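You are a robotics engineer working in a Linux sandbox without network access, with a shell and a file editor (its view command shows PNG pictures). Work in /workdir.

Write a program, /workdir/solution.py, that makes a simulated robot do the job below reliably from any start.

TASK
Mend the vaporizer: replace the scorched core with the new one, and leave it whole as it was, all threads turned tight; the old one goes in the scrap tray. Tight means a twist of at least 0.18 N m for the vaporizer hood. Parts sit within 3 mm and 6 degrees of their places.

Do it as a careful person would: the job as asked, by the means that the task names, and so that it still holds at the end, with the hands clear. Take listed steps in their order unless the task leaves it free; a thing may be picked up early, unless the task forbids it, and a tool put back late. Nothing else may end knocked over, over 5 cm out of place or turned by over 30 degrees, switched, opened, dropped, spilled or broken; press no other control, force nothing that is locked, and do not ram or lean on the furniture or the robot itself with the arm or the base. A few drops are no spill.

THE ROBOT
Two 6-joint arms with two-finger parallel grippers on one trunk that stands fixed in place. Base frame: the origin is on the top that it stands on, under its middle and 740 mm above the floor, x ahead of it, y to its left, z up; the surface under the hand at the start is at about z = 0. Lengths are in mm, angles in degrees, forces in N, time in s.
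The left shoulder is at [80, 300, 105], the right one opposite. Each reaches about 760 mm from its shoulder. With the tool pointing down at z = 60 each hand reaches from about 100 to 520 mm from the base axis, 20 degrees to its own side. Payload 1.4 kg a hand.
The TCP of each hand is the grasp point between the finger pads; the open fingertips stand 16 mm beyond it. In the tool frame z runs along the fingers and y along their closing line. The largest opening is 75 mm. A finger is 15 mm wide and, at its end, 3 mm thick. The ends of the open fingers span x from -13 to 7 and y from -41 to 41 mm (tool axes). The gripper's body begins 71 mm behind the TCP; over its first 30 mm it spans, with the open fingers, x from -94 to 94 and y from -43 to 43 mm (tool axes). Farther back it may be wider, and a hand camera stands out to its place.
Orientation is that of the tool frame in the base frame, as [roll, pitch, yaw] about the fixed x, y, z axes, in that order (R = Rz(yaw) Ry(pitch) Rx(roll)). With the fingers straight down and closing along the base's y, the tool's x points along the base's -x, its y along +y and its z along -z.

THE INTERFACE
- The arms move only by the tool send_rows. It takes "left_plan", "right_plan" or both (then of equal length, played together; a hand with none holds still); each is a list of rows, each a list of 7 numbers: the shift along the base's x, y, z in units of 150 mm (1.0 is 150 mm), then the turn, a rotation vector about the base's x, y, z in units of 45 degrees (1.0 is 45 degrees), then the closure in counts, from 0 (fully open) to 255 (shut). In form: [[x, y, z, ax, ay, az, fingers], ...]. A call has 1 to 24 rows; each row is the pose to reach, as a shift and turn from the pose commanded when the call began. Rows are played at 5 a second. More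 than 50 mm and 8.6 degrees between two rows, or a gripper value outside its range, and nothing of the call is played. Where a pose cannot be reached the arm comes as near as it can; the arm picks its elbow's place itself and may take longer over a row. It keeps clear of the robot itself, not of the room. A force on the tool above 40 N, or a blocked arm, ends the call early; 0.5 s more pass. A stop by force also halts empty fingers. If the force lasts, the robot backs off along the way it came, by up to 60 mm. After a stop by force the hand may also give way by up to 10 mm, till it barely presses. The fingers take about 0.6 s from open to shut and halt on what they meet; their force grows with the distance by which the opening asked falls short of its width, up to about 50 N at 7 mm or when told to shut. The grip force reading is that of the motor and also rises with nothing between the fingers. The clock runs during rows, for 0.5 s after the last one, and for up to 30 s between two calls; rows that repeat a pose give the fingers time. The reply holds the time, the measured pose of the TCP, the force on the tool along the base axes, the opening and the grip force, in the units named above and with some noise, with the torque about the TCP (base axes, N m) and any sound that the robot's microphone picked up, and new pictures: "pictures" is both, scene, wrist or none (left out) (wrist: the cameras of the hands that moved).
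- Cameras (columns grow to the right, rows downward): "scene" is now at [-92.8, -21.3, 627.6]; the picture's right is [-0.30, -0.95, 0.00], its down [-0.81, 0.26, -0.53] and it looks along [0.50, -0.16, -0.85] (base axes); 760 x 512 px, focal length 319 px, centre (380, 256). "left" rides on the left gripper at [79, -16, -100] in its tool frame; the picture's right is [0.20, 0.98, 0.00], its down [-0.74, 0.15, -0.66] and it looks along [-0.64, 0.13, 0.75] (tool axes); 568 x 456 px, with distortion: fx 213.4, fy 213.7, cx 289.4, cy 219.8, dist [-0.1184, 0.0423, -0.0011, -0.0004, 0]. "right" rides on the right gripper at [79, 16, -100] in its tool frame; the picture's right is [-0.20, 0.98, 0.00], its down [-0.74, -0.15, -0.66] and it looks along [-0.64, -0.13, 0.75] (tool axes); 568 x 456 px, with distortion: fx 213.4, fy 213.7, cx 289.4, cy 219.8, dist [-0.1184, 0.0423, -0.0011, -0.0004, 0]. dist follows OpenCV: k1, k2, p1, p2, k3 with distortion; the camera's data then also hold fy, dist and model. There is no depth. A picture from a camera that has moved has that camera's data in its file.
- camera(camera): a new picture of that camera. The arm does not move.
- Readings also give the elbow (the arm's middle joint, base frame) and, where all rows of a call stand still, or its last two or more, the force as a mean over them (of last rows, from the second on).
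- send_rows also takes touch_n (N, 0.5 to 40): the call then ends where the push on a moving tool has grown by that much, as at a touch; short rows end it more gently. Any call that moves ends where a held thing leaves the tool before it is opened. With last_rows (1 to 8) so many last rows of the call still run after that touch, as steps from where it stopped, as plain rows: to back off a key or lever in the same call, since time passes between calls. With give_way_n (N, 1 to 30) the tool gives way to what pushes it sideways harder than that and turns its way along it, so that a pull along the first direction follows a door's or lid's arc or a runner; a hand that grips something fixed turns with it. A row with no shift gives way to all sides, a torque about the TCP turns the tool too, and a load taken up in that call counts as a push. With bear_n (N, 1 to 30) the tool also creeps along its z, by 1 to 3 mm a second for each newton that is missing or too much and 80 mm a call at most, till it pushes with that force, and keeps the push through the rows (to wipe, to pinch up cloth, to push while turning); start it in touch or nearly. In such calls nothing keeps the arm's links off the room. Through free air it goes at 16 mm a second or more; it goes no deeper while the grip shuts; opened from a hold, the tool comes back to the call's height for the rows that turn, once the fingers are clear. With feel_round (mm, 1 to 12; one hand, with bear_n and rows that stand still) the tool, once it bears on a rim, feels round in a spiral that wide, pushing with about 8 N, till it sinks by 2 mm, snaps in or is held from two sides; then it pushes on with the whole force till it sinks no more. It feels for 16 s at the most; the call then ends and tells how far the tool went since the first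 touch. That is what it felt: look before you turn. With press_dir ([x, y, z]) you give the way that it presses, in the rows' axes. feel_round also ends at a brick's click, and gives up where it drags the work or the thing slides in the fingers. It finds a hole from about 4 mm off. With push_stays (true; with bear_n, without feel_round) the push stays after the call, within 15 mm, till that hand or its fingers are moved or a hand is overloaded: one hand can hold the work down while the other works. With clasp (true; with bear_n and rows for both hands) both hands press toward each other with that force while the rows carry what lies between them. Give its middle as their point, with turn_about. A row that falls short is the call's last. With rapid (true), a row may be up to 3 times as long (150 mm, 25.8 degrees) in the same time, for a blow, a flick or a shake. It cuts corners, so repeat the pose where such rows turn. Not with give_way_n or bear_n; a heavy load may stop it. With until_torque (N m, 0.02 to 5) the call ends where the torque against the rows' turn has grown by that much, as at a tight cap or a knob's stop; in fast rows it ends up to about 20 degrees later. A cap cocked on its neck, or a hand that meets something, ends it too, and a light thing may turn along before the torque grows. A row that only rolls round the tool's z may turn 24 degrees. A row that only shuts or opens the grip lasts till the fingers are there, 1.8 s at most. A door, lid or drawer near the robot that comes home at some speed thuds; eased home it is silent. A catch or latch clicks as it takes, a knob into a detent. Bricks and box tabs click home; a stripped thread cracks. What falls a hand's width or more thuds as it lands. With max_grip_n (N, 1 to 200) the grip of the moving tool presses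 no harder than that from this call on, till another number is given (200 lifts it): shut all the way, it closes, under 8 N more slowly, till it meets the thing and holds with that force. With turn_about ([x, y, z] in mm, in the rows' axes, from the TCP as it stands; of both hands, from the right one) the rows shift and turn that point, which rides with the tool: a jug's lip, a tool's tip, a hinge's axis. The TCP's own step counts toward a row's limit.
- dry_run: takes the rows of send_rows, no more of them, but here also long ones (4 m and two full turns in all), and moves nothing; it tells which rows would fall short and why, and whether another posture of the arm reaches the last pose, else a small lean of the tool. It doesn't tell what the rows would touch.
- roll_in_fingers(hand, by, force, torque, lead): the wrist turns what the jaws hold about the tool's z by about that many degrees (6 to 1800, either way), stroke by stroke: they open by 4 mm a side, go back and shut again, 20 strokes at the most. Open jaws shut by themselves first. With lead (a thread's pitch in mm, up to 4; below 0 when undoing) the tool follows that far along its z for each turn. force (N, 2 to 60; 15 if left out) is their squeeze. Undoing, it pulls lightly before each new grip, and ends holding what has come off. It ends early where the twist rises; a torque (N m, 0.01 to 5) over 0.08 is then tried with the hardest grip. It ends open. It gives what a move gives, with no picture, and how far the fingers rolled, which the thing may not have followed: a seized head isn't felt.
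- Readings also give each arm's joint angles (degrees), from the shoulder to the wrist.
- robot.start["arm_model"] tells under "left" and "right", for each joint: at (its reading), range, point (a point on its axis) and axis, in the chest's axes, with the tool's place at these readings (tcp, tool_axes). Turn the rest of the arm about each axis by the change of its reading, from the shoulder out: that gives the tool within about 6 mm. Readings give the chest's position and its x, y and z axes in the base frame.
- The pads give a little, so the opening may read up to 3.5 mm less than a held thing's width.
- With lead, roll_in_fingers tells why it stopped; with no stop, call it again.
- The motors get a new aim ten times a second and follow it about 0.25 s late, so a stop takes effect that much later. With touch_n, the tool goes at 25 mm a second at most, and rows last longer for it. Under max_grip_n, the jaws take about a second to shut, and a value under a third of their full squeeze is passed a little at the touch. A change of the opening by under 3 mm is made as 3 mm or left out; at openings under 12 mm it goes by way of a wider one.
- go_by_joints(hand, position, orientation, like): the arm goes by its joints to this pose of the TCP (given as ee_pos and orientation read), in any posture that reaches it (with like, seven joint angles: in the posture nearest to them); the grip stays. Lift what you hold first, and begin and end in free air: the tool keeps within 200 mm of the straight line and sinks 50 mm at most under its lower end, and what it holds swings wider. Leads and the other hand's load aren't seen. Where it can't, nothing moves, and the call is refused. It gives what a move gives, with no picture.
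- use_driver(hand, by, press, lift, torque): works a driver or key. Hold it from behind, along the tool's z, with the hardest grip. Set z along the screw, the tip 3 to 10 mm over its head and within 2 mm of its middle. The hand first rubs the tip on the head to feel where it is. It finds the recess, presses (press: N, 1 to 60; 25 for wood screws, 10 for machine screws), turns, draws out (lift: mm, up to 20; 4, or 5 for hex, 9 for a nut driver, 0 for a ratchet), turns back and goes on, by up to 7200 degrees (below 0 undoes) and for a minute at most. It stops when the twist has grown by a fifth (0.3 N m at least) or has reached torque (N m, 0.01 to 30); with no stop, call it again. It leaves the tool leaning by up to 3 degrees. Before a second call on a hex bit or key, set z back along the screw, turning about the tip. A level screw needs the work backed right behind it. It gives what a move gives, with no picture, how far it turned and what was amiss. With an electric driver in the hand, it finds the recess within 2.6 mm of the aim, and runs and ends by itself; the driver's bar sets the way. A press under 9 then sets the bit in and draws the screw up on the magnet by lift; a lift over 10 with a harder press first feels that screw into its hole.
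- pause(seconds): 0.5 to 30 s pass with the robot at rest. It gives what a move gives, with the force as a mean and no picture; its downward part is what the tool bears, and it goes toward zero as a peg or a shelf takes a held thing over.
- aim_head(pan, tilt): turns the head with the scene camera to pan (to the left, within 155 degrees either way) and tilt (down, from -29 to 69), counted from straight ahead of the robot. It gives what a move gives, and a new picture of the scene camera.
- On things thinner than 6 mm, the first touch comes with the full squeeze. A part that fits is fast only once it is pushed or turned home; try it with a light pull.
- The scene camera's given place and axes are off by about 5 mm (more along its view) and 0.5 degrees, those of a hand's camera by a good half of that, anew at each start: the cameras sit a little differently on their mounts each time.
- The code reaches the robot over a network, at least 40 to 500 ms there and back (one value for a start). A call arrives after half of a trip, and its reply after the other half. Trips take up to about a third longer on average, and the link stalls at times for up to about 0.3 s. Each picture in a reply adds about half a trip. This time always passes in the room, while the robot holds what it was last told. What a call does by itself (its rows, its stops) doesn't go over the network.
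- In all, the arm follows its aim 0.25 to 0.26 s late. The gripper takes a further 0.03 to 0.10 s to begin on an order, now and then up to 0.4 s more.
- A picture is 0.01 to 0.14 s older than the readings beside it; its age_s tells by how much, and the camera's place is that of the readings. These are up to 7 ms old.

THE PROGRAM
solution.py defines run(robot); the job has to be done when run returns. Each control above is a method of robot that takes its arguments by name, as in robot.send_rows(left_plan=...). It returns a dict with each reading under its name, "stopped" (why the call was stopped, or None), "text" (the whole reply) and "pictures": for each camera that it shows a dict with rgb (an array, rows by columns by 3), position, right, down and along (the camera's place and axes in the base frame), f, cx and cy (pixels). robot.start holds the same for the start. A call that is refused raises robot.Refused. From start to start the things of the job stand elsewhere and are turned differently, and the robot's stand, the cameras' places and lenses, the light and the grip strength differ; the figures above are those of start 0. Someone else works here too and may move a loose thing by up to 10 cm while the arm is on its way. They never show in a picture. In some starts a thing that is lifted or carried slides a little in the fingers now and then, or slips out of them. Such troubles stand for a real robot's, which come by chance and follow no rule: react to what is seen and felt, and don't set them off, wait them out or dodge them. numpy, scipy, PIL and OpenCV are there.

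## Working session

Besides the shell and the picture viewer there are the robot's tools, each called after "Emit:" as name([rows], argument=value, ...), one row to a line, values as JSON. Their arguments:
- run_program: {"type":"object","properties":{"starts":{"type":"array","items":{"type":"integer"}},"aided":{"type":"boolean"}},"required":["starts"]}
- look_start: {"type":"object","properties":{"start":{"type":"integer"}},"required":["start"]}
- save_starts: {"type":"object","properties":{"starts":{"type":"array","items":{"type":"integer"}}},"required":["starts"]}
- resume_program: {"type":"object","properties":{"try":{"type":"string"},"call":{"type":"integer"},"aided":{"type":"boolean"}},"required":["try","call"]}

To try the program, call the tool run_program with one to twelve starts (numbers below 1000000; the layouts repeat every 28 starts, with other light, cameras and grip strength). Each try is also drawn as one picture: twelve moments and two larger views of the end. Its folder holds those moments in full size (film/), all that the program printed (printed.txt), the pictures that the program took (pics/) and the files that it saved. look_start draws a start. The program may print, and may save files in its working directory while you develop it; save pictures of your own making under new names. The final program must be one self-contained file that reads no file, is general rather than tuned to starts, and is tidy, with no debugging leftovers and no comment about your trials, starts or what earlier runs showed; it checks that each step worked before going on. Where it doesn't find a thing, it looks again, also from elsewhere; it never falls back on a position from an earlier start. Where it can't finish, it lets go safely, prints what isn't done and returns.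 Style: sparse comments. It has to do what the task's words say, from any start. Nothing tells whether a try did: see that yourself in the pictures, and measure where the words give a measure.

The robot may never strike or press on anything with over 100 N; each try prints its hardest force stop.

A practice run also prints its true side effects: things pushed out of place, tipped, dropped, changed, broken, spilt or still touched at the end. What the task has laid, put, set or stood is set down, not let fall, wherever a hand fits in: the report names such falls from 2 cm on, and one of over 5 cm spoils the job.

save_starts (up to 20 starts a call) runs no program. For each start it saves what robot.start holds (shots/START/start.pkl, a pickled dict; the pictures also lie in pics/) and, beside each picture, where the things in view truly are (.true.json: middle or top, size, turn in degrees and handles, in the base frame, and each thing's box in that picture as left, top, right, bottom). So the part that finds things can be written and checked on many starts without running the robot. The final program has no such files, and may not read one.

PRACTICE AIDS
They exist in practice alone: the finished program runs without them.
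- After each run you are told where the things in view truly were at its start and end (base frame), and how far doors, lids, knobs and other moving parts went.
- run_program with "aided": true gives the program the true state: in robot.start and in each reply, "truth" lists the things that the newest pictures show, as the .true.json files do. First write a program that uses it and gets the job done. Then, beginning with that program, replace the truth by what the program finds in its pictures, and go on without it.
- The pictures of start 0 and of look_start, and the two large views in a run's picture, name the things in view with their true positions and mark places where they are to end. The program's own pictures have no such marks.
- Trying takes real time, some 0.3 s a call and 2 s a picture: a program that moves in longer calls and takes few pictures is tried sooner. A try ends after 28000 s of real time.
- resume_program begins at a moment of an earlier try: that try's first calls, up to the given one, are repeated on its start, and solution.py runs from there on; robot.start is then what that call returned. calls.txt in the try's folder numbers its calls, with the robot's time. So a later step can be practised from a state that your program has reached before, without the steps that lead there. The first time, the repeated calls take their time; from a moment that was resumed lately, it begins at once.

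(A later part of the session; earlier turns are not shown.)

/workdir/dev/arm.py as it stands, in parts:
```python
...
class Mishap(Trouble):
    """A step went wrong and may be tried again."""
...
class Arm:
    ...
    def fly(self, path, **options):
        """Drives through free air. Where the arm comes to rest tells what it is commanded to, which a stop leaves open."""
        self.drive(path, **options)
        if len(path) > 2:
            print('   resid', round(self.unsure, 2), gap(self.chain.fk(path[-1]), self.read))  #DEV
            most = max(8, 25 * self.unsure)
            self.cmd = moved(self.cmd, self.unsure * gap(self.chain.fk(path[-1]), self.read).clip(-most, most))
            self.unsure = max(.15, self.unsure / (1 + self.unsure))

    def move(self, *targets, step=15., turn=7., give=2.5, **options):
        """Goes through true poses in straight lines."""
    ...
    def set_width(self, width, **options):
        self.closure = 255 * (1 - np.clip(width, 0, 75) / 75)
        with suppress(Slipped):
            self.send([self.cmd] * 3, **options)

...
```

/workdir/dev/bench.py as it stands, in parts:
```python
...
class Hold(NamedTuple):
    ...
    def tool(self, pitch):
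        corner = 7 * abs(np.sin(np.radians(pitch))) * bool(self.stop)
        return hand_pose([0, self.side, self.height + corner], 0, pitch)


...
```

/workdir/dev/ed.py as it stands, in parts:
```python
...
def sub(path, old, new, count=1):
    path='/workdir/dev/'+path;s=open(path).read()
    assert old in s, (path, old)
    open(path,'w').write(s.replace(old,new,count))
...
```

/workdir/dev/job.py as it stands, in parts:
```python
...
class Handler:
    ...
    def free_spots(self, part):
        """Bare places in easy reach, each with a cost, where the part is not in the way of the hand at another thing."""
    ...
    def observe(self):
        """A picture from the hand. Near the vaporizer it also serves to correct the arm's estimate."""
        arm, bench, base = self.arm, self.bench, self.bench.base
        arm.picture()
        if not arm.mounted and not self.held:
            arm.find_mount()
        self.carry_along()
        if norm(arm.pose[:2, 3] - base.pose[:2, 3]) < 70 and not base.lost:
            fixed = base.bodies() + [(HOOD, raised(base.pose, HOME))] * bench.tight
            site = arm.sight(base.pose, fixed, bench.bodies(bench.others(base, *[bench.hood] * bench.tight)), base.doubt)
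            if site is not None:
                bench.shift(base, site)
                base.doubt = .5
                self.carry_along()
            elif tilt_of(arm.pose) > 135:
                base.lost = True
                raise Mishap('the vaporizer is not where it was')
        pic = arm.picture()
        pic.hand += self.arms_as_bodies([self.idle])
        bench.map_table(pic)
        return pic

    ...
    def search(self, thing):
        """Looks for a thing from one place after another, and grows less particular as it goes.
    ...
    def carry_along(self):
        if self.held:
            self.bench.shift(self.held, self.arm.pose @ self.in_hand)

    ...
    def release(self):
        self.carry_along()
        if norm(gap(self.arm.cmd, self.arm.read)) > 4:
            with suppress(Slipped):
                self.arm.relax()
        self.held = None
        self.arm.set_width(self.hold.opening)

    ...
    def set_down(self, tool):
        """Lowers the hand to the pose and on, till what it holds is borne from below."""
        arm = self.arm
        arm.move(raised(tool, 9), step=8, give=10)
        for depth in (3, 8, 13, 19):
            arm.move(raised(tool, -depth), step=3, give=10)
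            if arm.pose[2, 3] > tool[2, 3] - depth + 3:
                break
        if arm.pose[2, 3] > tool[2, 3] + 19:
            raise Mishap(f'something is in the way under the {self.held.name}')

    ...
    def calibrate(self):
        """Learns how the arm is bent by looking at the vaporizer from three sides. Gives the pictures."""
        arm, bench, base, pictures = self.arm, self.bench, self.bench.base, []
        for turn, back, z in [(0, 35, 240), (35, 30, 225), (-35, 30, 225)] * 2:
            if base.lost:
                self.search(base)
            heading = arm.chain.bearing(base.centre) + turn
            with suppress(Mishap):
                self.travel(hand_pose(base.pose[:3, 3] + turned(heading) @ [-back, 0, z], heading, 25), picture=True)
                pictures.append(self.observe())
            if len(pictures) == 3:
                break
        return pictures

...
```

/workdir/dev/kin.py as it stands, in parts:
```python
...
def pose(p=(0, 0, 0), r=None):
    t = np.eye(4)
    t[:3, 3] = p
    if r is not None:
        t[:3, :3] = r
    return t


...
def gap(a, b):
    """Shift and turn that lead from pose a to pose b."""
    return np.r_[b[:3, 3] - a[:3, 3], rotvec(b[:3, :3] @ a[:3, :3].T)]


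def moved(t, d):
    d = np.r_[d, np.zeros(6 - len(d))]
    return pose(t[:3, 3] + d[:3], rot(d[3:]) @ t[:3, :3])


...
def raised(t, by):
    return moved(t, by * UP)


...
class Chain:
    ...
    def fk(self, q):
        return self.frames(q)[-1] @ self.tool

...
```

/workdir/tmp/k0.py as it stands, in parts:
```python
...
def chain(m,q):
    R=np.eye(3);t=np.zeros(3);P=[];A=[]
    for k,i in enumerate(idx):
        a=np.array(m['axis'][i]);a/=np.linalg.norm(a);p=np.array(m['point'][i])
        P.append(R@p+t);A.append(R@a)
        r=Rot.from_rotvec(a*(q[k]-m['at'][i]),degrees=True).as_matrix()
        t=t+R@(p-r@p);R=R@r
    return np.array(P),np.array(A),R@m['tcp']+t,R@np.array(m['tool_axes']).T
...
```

```bash
cd /workdir/dev; mkdir -p old/v40; cp kin.py vis.py shapes.py arm.py bench.py job.py old/v40/; cat > /workdir/tmp/e41.py <<'E'
from ed import *
sub('arm.py','''        if len(path) > 2:
            print('   resid', round(self.unsure, 2), gap(self.chain.fk(path[-1]), self.read))  #DEV
            most = max(8, 25 * self.unsure)
            self.cmd = moved(self.cmd, self.unsure * gap(self.chain.fk(path[-1]), self.read).clip(-most, most))
''','''        miss, most = gap(self.chain.fk(path[-1]), self.read), max(8, 25 * self.unsure)
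        if miss[2] > most + 6:
            raise Mishap(f'something is in the way under the {self.side} hand')
        if len(path) > 2:
            print('   resid', round(self.unsure, 2), miss)  #DEV
            self.cmd = moved(self.cmd, self.unsure * miss.clip(-most, most))
''')
sub('job.py','''        arm.move(raised(tool, 9), step=8, give=10)
        for depth in (3, 8, 13, 19):
            arm.move(raised(tool, -depth), step=3, give=10)
''','''        for depth in (-9, 3, 8, 13, 19):
            arm.move(raised(tool, -depth), step=8 if depth < 0 else 3, give=10)
''')
sub('job.py','''            if arm.pose[2, 3] > tool[2, 3] - depth + 3:
                break
''','''            if arm.pose[2, 3] > tool[2, 3] - depth + (10 if depth < 0 else 3):
                break
''')
sub('job.py','''        self.carry_along()
        spot, part.carrier = next(self.free_spots(part))[1], None
''','''        if self.bench.base.lost:
            self.search(self.bench.base)
        self.carry_along()
        spot, part.carrier = next(self.free_spots(part))[1], None
''')
sub('job.py','''        with suppress(Mishap):
            if self.hold and arm.width < self.hold.opening - 3:
                arm.set_width(self.hold.opening)
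''','''        with suppress(Mishap):
            if self.hold and arm.width < self.hold.opening - 3:
                self.release()
''')
E
cat ed.py; cd /workdir/dev && /workdir/py /workdir/tmp/e41.py; diff old/v40/job.py job.py; cat x17.py; cat kin.py
```

```text
import re
def sub(path, old, new, count=1):
    path='/workdir/dev/'+path;s=open(path).read()
    assert old in s, (path, old)
    open(path,'w').write(s.replace(old,new,count))
def method(path, name, new):
    path='/workdir/dev/'+path;s=open(path).read()
    m=re.search(r'^    def %s\(.*?(?=^    def |^    @|^\S|\Z)'%name, s, re.S|re.M)
    assert m, name
    body=m.group(0);tail=body[len(body.rstrip('\n')):]
    open(path,'w').write(s[:m.start()]+(new.strip('\n')+tail if new else '')+s[m.end():])
365,368c365,367
<         arm.move(raised(tool, 9), step=8, give=10)
<         for depth in (3, 8, 13, 19):
<             arm.move(raised(tool, -depth), step=3, give=10)
<             if arm.pose[2, 3] > tool[2, 3] - depth + 3:
---
>         for depth in (-9, 3, 8, 13, 19):
>             arm.move(raised(tool, -depth), step=8 if depth < 0 else 3, give=10)
>             if arm.pose[2, 3] > tool[2, 3] - depth + (10 if depth < 0 else 3):
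376a376,377
>         if self.bench.base.lost:
>             self.search(self.bench.base)
605c606
<                 arm.set_width(self.hold.opening)
---
>                 self.release()
# dev extra: shifts the belief, as if someone had moved a thing
SH={};_bring=Handler.bring;_lift=Handler.lift
def shove(j,key):
    b=j.bench
    if 'rng' not in SH:
        rng=SH['rng']=np.random.default_rng(int(abs(j.head.sum()*1000)))
        A=[('bring',b.mouth,'aside',b.base),('bring',b.chamber,'aside',b.base),('bring',b.old,'tray',b.base),('lift',b.new,'seat',b.base),('lift',b.hood,'seat',b.base),('lift',b.mouth,'seat',b.base)]
        B=[('lift',b.old,'tray',b.tray),('bring',b.chamber,'seat',b.chamber),('bring',b.hood,'seat',b.hood),('bring',b.mouth,'seat',b.mouth)]
        for K in(A,B):
            k=K[rng.integers(len(K))];SH[k[:3]]=k[3]
    t=SH.pop(key,None)
    if t:
        rng=SH['rng'];d=turned(rng.uniform(0,360))[:,0]*rng.uniform(50,100)
        print('DROP shove',t.name,key[0],key[1].name,key[2],d.round());b.shift(t,moved(t.pose,[*d,0,0,rng.normal(0,12)]))
def bring(self,part,goal):
    shove(self,('bring',part,goal));return _bring(self,part,goal)
def lift(self,part):
    _lift(self,part);shove(self,('lift',part,TAG[0].split('>')[-1]))
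Handler.bring,Handler.lift=bring,lift
import numpy as np
from numpy.linalg import inv, norm
from scipy.spatial.transform import Rotation as Rot

Q_REF = np.array([0., 0, 90, 90, 90, 0])
Q_LO = np.array([-148., -88, 2, -88, 2, -118])
Q_HI = np.array([173., 118, 175, 88, 178, 118])
UP = np.array([0., 0, 1])


def rot(v):
    """Matrix of a rotation vector in degrees."""
    v = np.radians(np.asarray(v, float))
    a = np.sqrt(v @ v)
    if a < 1e-12:
        return np.eye(3)
    x, y, z = v / a
    k = np.array([[0, -z, y], [z, 0, -x], [-y, x, 0]])
    return np.eye(3) + np.sin(a) * k + (1 - np.cos(a)) * k @ k


def rotvec(m):
    return Rot.from_matrix(m[:3, :3]).as_rotvec(degrees=True)


def pose(p=(0, 0, 0), r=None):
    t = np.eye(4)
    t[:3, 3] = p
    if r is not None:
        t[:3, :3] = r
    return t


def apply(t, pts):
    return np.asarray(pts, float) @ t[:3, :3].T + t[:3, 3]


def gap(a, b):
    """Shift and turn that lead from pose a to pose b."""
    return np.r_[b[:3, 3] - a[:3, 3], rotvec(b[:3, :3] @ a[:3, :3].T)]


def moved(t, d):
    d = np.r_[d, np.zeros(6 - len(d))]
    return pose(t[:3, 3] + d[:3], rot(d[3:]) @ t[:3, :3])


def between(a, b, step, turn):
    d = gap(a, b)
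    n = int(max(norm(d[:3]) / step, norm(d[3:]) / turn)) + 1
    return [moved(a, d * i / n) for i in range(1, n + 1)]


def raised(t, by):
    return moved(t, by * UP)


def azimuth(v):
    return np.degrees(np.arctan2(v[1], v[0]))


def wrap(angle):
    return (angle + 180) % 360 - 180


def tilt_of(t):
    return np.degrees(np.arccos(np.clip(t[2, 2], -1, 1)))


def heading_of(t):
    return wrap(azimuth(t[:3, 1]) - 90)


def turned(heading, tilt=0):
    return rot([0, 0, heading]) @ rot([0, tilt, 0])


def hand_pose(p, heading, lean):
    """The tool with its fingertips round p, leaning from straight down toward the heading."""
    return pose(p, turned(heading, 180 - lean)) @ pose([1, 0, -9])


class Chain:
    def __init__(self, side):
        s = 1 if side == 'left' else -1
        y = 300. * s
        self.points = np.array([[60, y, 64.1], [80, y, 105], [80, y, 369], [325, y, 429], [364.5, y, 355], [325, y, 319.7]])
        self.axes = np.array([[0, 0, -s], [0, 1, 0], [0, 1, 0], [0, 1, 0], [s, 0, 0], [0, 0, s]], float)
        self.tool = pose([281, y, 188.74], np.diag([-1., 1, -1]))
        self.foot = self.points[0, :2]

    def frames(self, q):
        t, out = np.eye(4), []
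        for p, a, d in zip(self.points, self.axes, q - Q_REF):
            r = rot(a * d)
            t = t @ pose(p - r @ p, r)
            out.append(t)
        return out

    def fk(self, q):
        return self.frames(q)[-1] @ self.tool

    def jacobian(self, q):
        fr = self.frames(q)
        t = fr[-1] @ self.tool
        a = np.array([f[:3, :3] @ x for f, x in zip(fr, self.axes)])
        p = np.array([apply(f, x) for f, x in zip(fr, self.points)])
        return t, np.vstack([np.radians(np.cross(a, t[:3, 3] - p)).T, a.T])

    def bearing(self, p):
        return azimuth(p[:2] - self.foot)

    def ik(self, t, q=None):
        if q is None:
            q = np.array([self.bearing(t[:3, 3]) * self.axes[0, 2], 15, 90, 55, 90, 0.])
        for _ in range(40):
            now, j = self.jacobian(q)
            e = gap(now, t)
            if np.abs(e).max() < 0.005:
                return q
            d = np.linalg.solve(j.T @ j + 1e-4 * np.eye(6), j.T @ e)
            q = q + d * min(1, 20 / np.abs(d).max())
        return None
```

```bash
cd /workdir/dev; cat vis.py
```

```text
from functools import cached_property

import cv2
from scipy import ndimage
from scipy.spatial import ConvexHull
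from kin import *  #DEV

# The usual tone of each surface, and how much it varies.
COLOURS = {
    'table': ((5., -.15, -.13), (.35, .09, .09)), 'wood': ((4.3, .35, -.45), (.5, .1, .18)),
    'plate': ((5., .01, -.07), (.6, .09, .09)), 'teal': ((4.15, -1.35, -.08), (.6, .25, .09)),
    'black': ((3.9, -.06, -.04), (.5, .1, .1)), 'ceramic': ((5.33, -.01, -.06), (.35, .09, .09)),
    'steel': ((4.75, -.03, -.07), (.7, .1, .09)), 'red': ((4.54, .73, -.92), (.4, .09, .2)),
    'gold': ((4.47, .19, -1.1), (.6, .09, .3)), 'scorch': ((4.16, .33, -.55), (.6, .09, .16)),
    'tray': ((4.4, 1.05, -.22), (.4, .2, .12)), 'hand': ((4.2, -.05, -.03), (.4, .09, .09)),
    'blind': ((4.2, -.05, -.03), (.6, .09, .09)), 'room': ((5.1, -.06, -.06), (.3, .3, .3)),
}
STUFF = {name: i for i, name in enumerate(COLOURS)}
BOUNDS = np.array([(.9, .1, .09), (1, .22, .45), (.9, .09, .1), (1.3, .75, .25), (.8, .3, .3), (.7, .08, .1), (1.1, .2, .15), (1, .17, .6),
                   (1, .17, .75), (1.1, .16, .35), (1, .45, .35), (1, .25, .3), (9, 9, 9), (9, 9, 9)])
TONES, VARIES = np.array(list(COLOURS.values())).transpose(1, 0, 2)
EDGE_WEIGHT = .5


def tone(rgb):
    """Log brightness and two log colour ratios."""
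    x = np.log(np.asarray(rgb, np.float32) + 20)
    return np.stack([x.mean(-1), x[..., 0] - x[..., 1], x[..., 2] - x[..., 1]], -1)


def likeness(tones, stuff):
    """From 1 to 0, how well tones suit a surface."""
    return 1 / (1 + ((((tones - TONES[stuff]) / BOUNDS[stuff]) ** 2).sum(-1)) ** 3)


def unit(v):
    return v / (norm(v, axis=-1, keepdims=True) + 1e-12)


def box_distance(beyond):
    return norm(beyond.clip(0), axis=1) + beyond.max(1).clip(None, 0)


class Lathe:
    """A solid of revolution: (radius, height, surface up to the next point) round its section."""

    def __init__(self, *profile):
        self.rz = np.array([p[:2] for p in profile], float)
        self.stuff = np.array([STUFF[p[2]] for p in profile[:-1]])
        self.radius, self.height = self.rz.max(0)

    def distance(self, p):
        return box_distance(np.c_[norm(p[:, :2], axis=1) - self.radius, np.maximum(-p[:, 2], p[:, 2] - self.height)])

    def hit(self, o, d):
        (r0, z0), (r1, z1) = self.rz[:-1].T[:, :, None], self.rz[1:].T[:, :, None]
        dd, od, oo = (d[:, :2] ** 2).sum(1), d[:, :2] @ o[:2], o[:2] @ o[:2]
        with np.errstate(all='ignore'):
            t = (z0 - o[2]) / d[:, 2]
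            r = np.sqrt(oo + 2 * od * t + dd * t * t)
            best = np.where((z0 == z1) & ((r - r0) * (r - r1) <= 0) & (t > 0), t, np.inf)
            k = (r1 - r0) / (z1 - z0)
            u, v = r0 + k * (o[2] - z0), k * d[:, 2]
            a, b = dd - v * v, od - u * v
            root = np.sqrt(b * b - a * (oo - u * u))
            for t in ((-b - root) / a, (-b + root) / a):
                z = o[2] + t * d[:, 2]
                best = np.where(((z - z0) * (z - z1) < 0) & (t > 0) & (t < best), t, best)
        face = best.argmin(0)
        return best.min(0), face, self.stuff[face]

    def outline(self, eye, step):
        pts, tans = [], []
        for r, z in np.unique(self.rz[self.rz[:, 0] > 1], axis=0):
            a = np.linspace(0, 2 * np.pi, max(8, int(2 * np.pi * r / step)), endpoint=False)
            pts.append(np.c_[r * np.cos(a), r * np.sin(a), z + 0 * a])
            tans.append(np.c_[-np.sin(a), np.cos(a), 0 * a])
        far, toward = np.hypot(*eye[:2]) + 1e-6, np.arctan2(eye[1], eye[0])
        for (r0, z0), (r1, z1) in zip(self.rz, self.rz[1:]):
            c = 2 if z0 == z1 else (r0 + (r1 - r0) / (z1 - z0) * (eye[2] - z0)) / far
            if abs(c) < 1:
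                n = int(np.hypot(r1 - r0, z1 - z0) / step) + 1
                for a in toward + np.arccos(c) * np.array([1, -1]):
                    p, q = (np.array([r * np.cos(a), r * np.sin(a), z]) for r, z in ((r0, z0), (r1, z1)))
                    pts.append(p + np.outer((np.arange(n) + .5) / n, q - p))
                    tans.append(np.tile(unit(q - p), (n, 1)))
        return np.vstack(pts), np.vstack(tans)


class Convex:
    def __init__(self, corners, stuff):
        self.hull, self.stuff = ConvexHull(corners), STUFF[stuff]
        self.planes = self.hull.equations

    def hit(self, o, d):
        slope = self.planes[:, :3] @ d.T
        with np.errstate(all='ignore'):
            t = -(self.planes[:, :3] @ o + self.planes[:, 3])[:, None] / slope
        enter, leave = np.where(slope < 0, t, -np.inf).max(0), np.where(slope >= 0, t, np.inf).min(0)
        return np.where((enter < leave) & (enter > 0), enter, np.inf), np.zeros(len(d), int), np.full(len(d), self.stuff)

    def edges(self, eye):
        front = self.planes[:, :3] @ eye + self.planes[:, 3] > 0
        return [self.hull.points[np.delete(self.hull.simplices[i], k)]
                for i, k in zip(*np.nonzero(front[:, None] & ~front[self.hull.neighbors]))]

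    def outline(self, eye, step):
        pts, tans = [np.zeros((0, 3))], [np.zeros((0, 3))]
        for p, q in self.edges(eye):
            n = int(norm(q - p) / step / 1.5) + 1
            pts.append(p + np.outer((np.arange(n) + .5) / n, q - p))
            tans.append(np.tile(unit(q - p), (n, 1)))
        return np.vstack(pts), np.vstack(tans)


class Slab(Convex):
    """A box about the z axis whose edges are rounded."""

    def __init__(self, half_x, half_y, low, high, bevel, stuff):
        self.middle, self.bevel, self.stuff = np.array([0, 0, (low + high) / 2]), bevel, STUFF[stuff]
        self.half = np.array([half_x, half_y, (high - low) / 2]) - bevel
        n = np.mgrid[-2:3, -2:3, -2:3].reshape(3, -1).T
        n = unit(n[(np.abs(n).max(1) == 2) & (np.abs(n).min(1) != 1)].astype(float))
        self.planes = np.c_[n, -(np.abs(n) @ self.half + bevel + n @ self.middle)]

    def distance(self, p):
        return box_distance(np.abs(p - self.middle) - self.half) - self.bevel

    def edges(self, eye):
        out = []
        for k in range(3):
            across = [i for i in range(3) if i != k]
            for sign in np.array([[1, 1], [1, -1], [-1, 1], [-1, -1]]):
                corner = self.middle[across] + sign * self.half[across]
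                v = eye[across] - corner
                for way in (1, -1):
                    a = np.arctan2(v[1], v[0]) + way * np.arccos(min(1, self.bevel / np.hypot(*v)))
                    n = np.array([np.cos(a), np.sin(a)])
                    if (n * sign >= 0).all():
                        ends = np.zeros((2, 3))
                        ends[:, across] = corner + self.bevel * n
                        ends[:, k] = self.middle[k] + self.half[k] * np.array([-1, 1])
                        out.append(ends)
        return out


class Balls:
    """Spheres (x, y, z, radius) that hide what lies behind them."""

    def __init__(self, balls):
        self.balls = balls

    def hit(self, o, d):
        centres = self.balls[:, :3] - o
        along = centres @ d.T
        struck = (along > 0) & ((centres ** 2).sum(1)[:, None] - along ** 2 < self.balls[:, 3:] ** 2)
        return np.where(struck, along, np.inf).min(0), np.zeros(len(d), int), np.full(len(d), STUFF['blind'])


class Picture:
    def __init__(self, data):
        self.rgb = np.asarray(data['rgb'], np.float32)
        self.f = np.array([data['f'], data.get('fy', data['f'])])
        self.c = np.array([data['cx'], data['cy']]) - .5
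        self.dist = np.asarray(data.get('dist', np.zeros(5)), float)
        axes = Rot.from_matrix(np.c_[data['right'], data['down'], data['along']]).as_matrix()
        self.pose = pose(data['position'], axes)
        self.size = np.array(self.rgb.shape[1::-1])
        self.ground, self.hand = 'table', []

    @cached_property
    def tones(self):
        """The tone of each pixel, balanced on the green of the table."""
        t = tone(cv2.GaussianBlur(self.rgb, (0, 0), .8))
        green, warm = -(t[..., 1] + t[..., 2]) / 2, (t[..., 1] - t[..., 2]) / 2
        table = t[(t[..., 0] > 4.1) & (green > .08) & (green < .22) & (np.abs(warm) < .2)]
        return t + np.float32(TONES[STUFF['table']] - np.median(table, 0)) if len(table) > 500 else t

    def shows(self, stuff):
        return np.float32(likeness(self.tones, STUFF[stuff]))

    def bend(self, xy):
        k1, k2, p1, p2, k3 = self.dist
        x, y = xy[..., 0], xy[..., 1]
        r = x * x + y * y
        skew = np.stack([2 * p1 * x * y + p2 * (r + 2 * x * x), p1 * (r + 2 * y * y) + 2 * p2 * x * y], -1)
        return (1 + r * (k1 + r * (k2 + r * k3)))[..., None], skew

    def project(self, pts):
        p = apply(inv(self.pose), pts)
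        xy = np.clip(p[..., :2] / np.maximum(p[..., 2:], 1e-3), -20, 20)
        gain, skew = self.bend(xy)
        return (xy * gain + skew) * self.f + self.c

    def rays(self, uv):
        xy = seen = (np.asarray(uv, float) - self.c) / self.f
        for _ in range(10):
            gain, skew = self.bend(xy)
            xy = (seen - skew) / gain
        return unit(np.concatenate([xy, np.ones_like(xy[..., :1])], -1)) @ self.pose[:3, :3].T

    def inside(self, uv, margin=3):
        return ((uv > margin) & (uv < self.size - 1 - margin)).all(-1)

    def sample(self, uv, image=None):
        uv = np.asarray(uv, np.float32)
        return cv2.remap(self.rgb if image is None else image, uv[..., 0], uv[..., 1], cv2.INTER_CUBIC,
                         borderMode=cv2.BORDER_REPLICATE)

    def cast(self, uv, bodies):
        """Distance, body, face and surface that each pixel should show."""
        d, eye = self.rays(uv), self.pose[:3, 3]
        depth, which = np.full(len(d), 1e5), np.full(len(d), -1)
        face, stuff = np.zeros(len(d), int), np.where(d[:, 2] < -.15, STUFF[self.ground], STUFF['room'])
        for i, (shape, t) in enumerate(bodies):
            far, f, s = shape.hit(apply(inv(t), eye), d @ inv(t)[:3, :3].T)
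            near = far < depth
            depth[near], which[near], face[near], stuff[near] = far[near], i, f[near], s[near]
        return depth, which, face, stuff

    def contour(self, bodies, others, spacing=2.5):
        """Visible edge points of the bodies: place, pixel, normal and the surfaces on both sides."""
        eye, pts, tans = self.pose[:3, 3], [], []
        for shape, t in bodies:
            p, d = shape.outline(apply(inv(t), eye), spacing * norm(t[:3, 3] - eye) / self.f[0])
            pts.append(apply(t, p))
            tans.append(d @ t[:3, :3].T)
        pts, tans = np.vstack(pts), np.vstack(tans)
        uv = self.project(pts)
        keep = self.inside(uv)
        pts, tans, uv = pts[keep], tans[keep], uv[keep]
        normal = unit(self.project(pts + .05 * tans) - uv)[:, ::-1] * [1, -1]
        depth, which, face, stuff = (x.reshape(2, -1) for x in
                                     self.cast(np.vstack([uv - 1.2 * normal, uv + 1.2 * normal]), bodies + others))
        keep = (which[0] != which[1]) | (face[0] != face[1])
        keep &= (stuff != STUFF['blind']).all(0) & ((which < len(bodies)) | (stuff != STUFF['hand'])).all(0)
        keep &= (stuff != STUFF['hand']).any(0)
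        keep[keep] = self.cast(uv[keep], bodies + others)[0] > norm(pts[keep] - eye, axis=1) - 2.5
        return pts[keep], uv[keep], normal[keep], stuff.T[keep]

    def agreement(self, bodies, others):
        """How far the bodies' pixels have their colours, how far they lack those of what lies behind,
        and how far the pixels round them have these."""
        eye = self.pose[:3, 3]
        corners = np.vstack([self.project(apply(t, s.outline(apply(inv(t), eye), 10)[0])) for s, t in bodies])
        low, high = corners.min(0).clip(-self.size), np.minimum(corners.max(0), 2 * self.size)
        margin = 3 + (high - low) / 8
        uv = np.dstack(np.meshgrid(*np.linspace(low - margin, high + margin, 40).T))
        tones, uv = self.sample(uv, self.tones).reshape(-1, 3), uv.reshape(-1, 2)
        (near, which, _, stuff), (far, _, _, behind) = self.cast(uv, bodies), self.cast(uv, others)
        own = self.inside(uv) & (near < far)
        rim = ndimage.binary_dilation(which.reshape(40, 40) >= 0, iterations=5).ravel() & (which < 0)
        if not own.any() or not rim.any():
            return 0., 0., 0.
        usual = np.where(self.inside(uv) & (behind < STUFF['hand']), likeness(tones, behind), .5)
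        unlike = 1 - np.max([likeness(tones, s) for s in np.unique(stuff[own])], 0)
        return likeness(tones, stuff)[own].mean(), 1 - usual[own].mean(), np.maximum(usual, .6 * unlike)[rim].mean()

    def edge_profiles(self, uv, normal, stuff, reach):
        """Along each normal, in half pixels: the contrast, how clearly it peaks, and how well the colours beside it suit."""
        s = np.arange(-2 * reach - 4, 2 * reach + 5) / 2
        line = uv[:, None] + s[:, None] * normal[:, None]
        side = (normal[:, ::-1] * [1, -1])[:, None]
        rgb = (self.sample(line - side) + self.sample(line) + self.sample(line + side)).clip(0, 765) / 3
        step = norm(rgb[:, 6:-2] + rgb[:, 5:-3] - rgb[:, 3:-5] - rgb[:, 2:-6], axis=2) / 3
        t = tone(rgb)
        seen = t[:, 8:] - t[:, :-8]
        want = (TONES[stuff[:, 1]] - TONES[stuff[:, 0]])[:, None]
        scale = np.hypot(VARIES[stuff[:, 0]], VARIES[stuff[:, 1]])[:, None]
        seen, want = seen / scale, want / scale
        power = (want ** 2).sum(2)
        share = ((seen * want).sum(2) / (power + 1e-6)).clip(.6, 1.5)
        miss = ((seen - share[..., None] * want) ** 2).sum(2) / (1 + .03 * power)
        peak = np.pad((step[:, 1:-1] >= step[:, :-2]) & (step[:, 1:-1] > step[:, 2:]), ((0, 0), (1, 1)))
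        clear = peak * step ** 2 / (step ** 2 + (3 + .03 * rgb[:, 4:-4].mean(2)) ** 2)
        return step, clear * np.sqrt(step / (cv2.dilate(step, np.ones((1, 13))) + 1e-6)), np.exp(-miss / 2)

    def evidence(self, bodies, others):
        """The log odds, up to a constant, that the picture shows the bodies just there."""
        _, uv, normal, stuff = self.contour(bodies, others)
        if len(uv) < 12:
            return -np.inf
        clear = (self.edge_profiles(uv, normal, stuff, 4)[1] * np.exp(-.5 * (np.arange(-8, 9) / 1.6) ** 2)).max(1)
        inner = stuff[:, 0] == stuff[:, 1]
        edges, creases = np.average(clear, weights=np.where(inner, .2, 1)), (clear[inner].sum() + 1) / (inner.sum() + 4)
        signs = [edges, creases, min(1, len(uv) / 250), *self.agreement(bodies, others)]
        self.signs = signs  #DEV
        return np.log(np.add(signs, [.05, .05, 0, .05, .05, .05])) @ [13, 3, 4.5, 2.5, 2, 7]

    def fit(self, bodies, others, pivot, spread):
        """Moves the bodies as one until their edges lie on those of the picture.

        spread: how far they may be off, as shifts and turns about the pivot (six numbers, or a 6 x k matrix).
        Gives the motion, the share of the edges that were found and the information about the six numbers.
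        """
        basis = np.asarray(spread, float)
        basis = np.diag(basis)[:, basis > 0] if basis.ndim == 1 else basis
        x, rng = np.zeros(basis.shape[1]), np.random.default_rng(0)
        motion, found, info = np.eye(4), 0., np.zeros((6, 6))
        for wide in (1., .25, 0, 0):
            pts, uv, normal, stuff = self.contour([(s, motion @ t) for s, t in bodies], others, 3.5 if wide else 2.5)
            if len(pts) < 12:
                return motion, 0., np.zeros((6, 6))
            shift = np.stack([((self.project(pts + .01 * e) - uv) * normal).sum(1) / .01 for e in np.eye(3)], 1)
            full = np.c_[shift, np.radians(np.cross(pts - apply(motion, pivot), shift))]
            jac = full @ basis
            reach = int(min(60, 4 + 3 * wide * norm(jac, axis=1).max()))
            step, clear, suits = self.edge_profiles(uv, normal, stuff, reach)
            merit = clear * suits
            dx = best_shift(merit, jac, x, wide, rng) if wide else np.zeros_like(x)
            row, col = np.nonzero(merit > .03)
            a, b, c = step[row, col - 1], step[row, col], step[row, col + 1]
            at, worth = (col + .5 * (a - c) / (a - 2 * b + c)) / 2 - reach, merit[row, col]
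            for width in (1.3, 1., .8, .7, .6, .6):
                off = at - jac[row] @ dx
                w = worth * np.exp(-.5 * (off / width) ** 2)
                total = np.bincount(row, w, len(pts))
                w = w / (total[row] + .15) * EDGE_WEIGHT
                h = (jac[row].T * w) @ jac[row]
                dx = dx + np.linalg.solve(h + np.eye(len(x)), jac[row].T @ (w * off) - x - dx)
            x = x + dx
            motion = moved(pose(pivot), basis @ x) @ pose(-np.asarray(pivot))
            plain = np.where(stuff[:, 0] != stuff[:, 1], 1, .2)
            found, info = (total > .2) @ plain / plain.sum(), (full[row].T * w) @ full[row]
        self.last = pts[row], normal[row], uv[row] + normal[row] * at[:, None], w, stuff[row]  #DEV
        return motion, found, info


def best_shift(merit, jac, x, wide, rng):
    """Random search, from coarse to fine, for the motion that puts most edge points on an edge."""
    rows, middle = np.arange(len(jac))[:, None], merit.shape[1] // 2
    pixels = np.sqrt((jac ** 2).sum(1).mean())
    seeds, radius = np.zeros((1, len(x))), 1.3 * wide
    while True:
        width = max(.8, .22 * radius * pixels)
        half = int(4 * width) + 1
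        padded = np.pad(merit, ((0, 0), (half, half)))
        soft = np.max([padded[:, i:i + merit.shape[1]] * np.exp(-.5 * ((i - half) / 2 / width) ** 2)
                       for i in range(2 * half + 1)], 0)
        soft[:, [0, -1]] = 0
        tries = np.vstack([seeds, seeds[rng.integers(len(seeds), size=250 * len(x))]
                           + radius * rng.standard_normal((250 * len(x), len(x)))])
        cols = np.rint(2 * jac @ tries.T + middle).astype(int).clip(0, merit.shape[1] - 1)
        score = soft[rows, cols].mean(0) - .004 * ((x + tries) ** 2).sum(1)
        seeds = tries[np.argsort(-score)[:20]]
        if radius * pixels < 1.2:
            return seeds[0]
        radius *= .55
```

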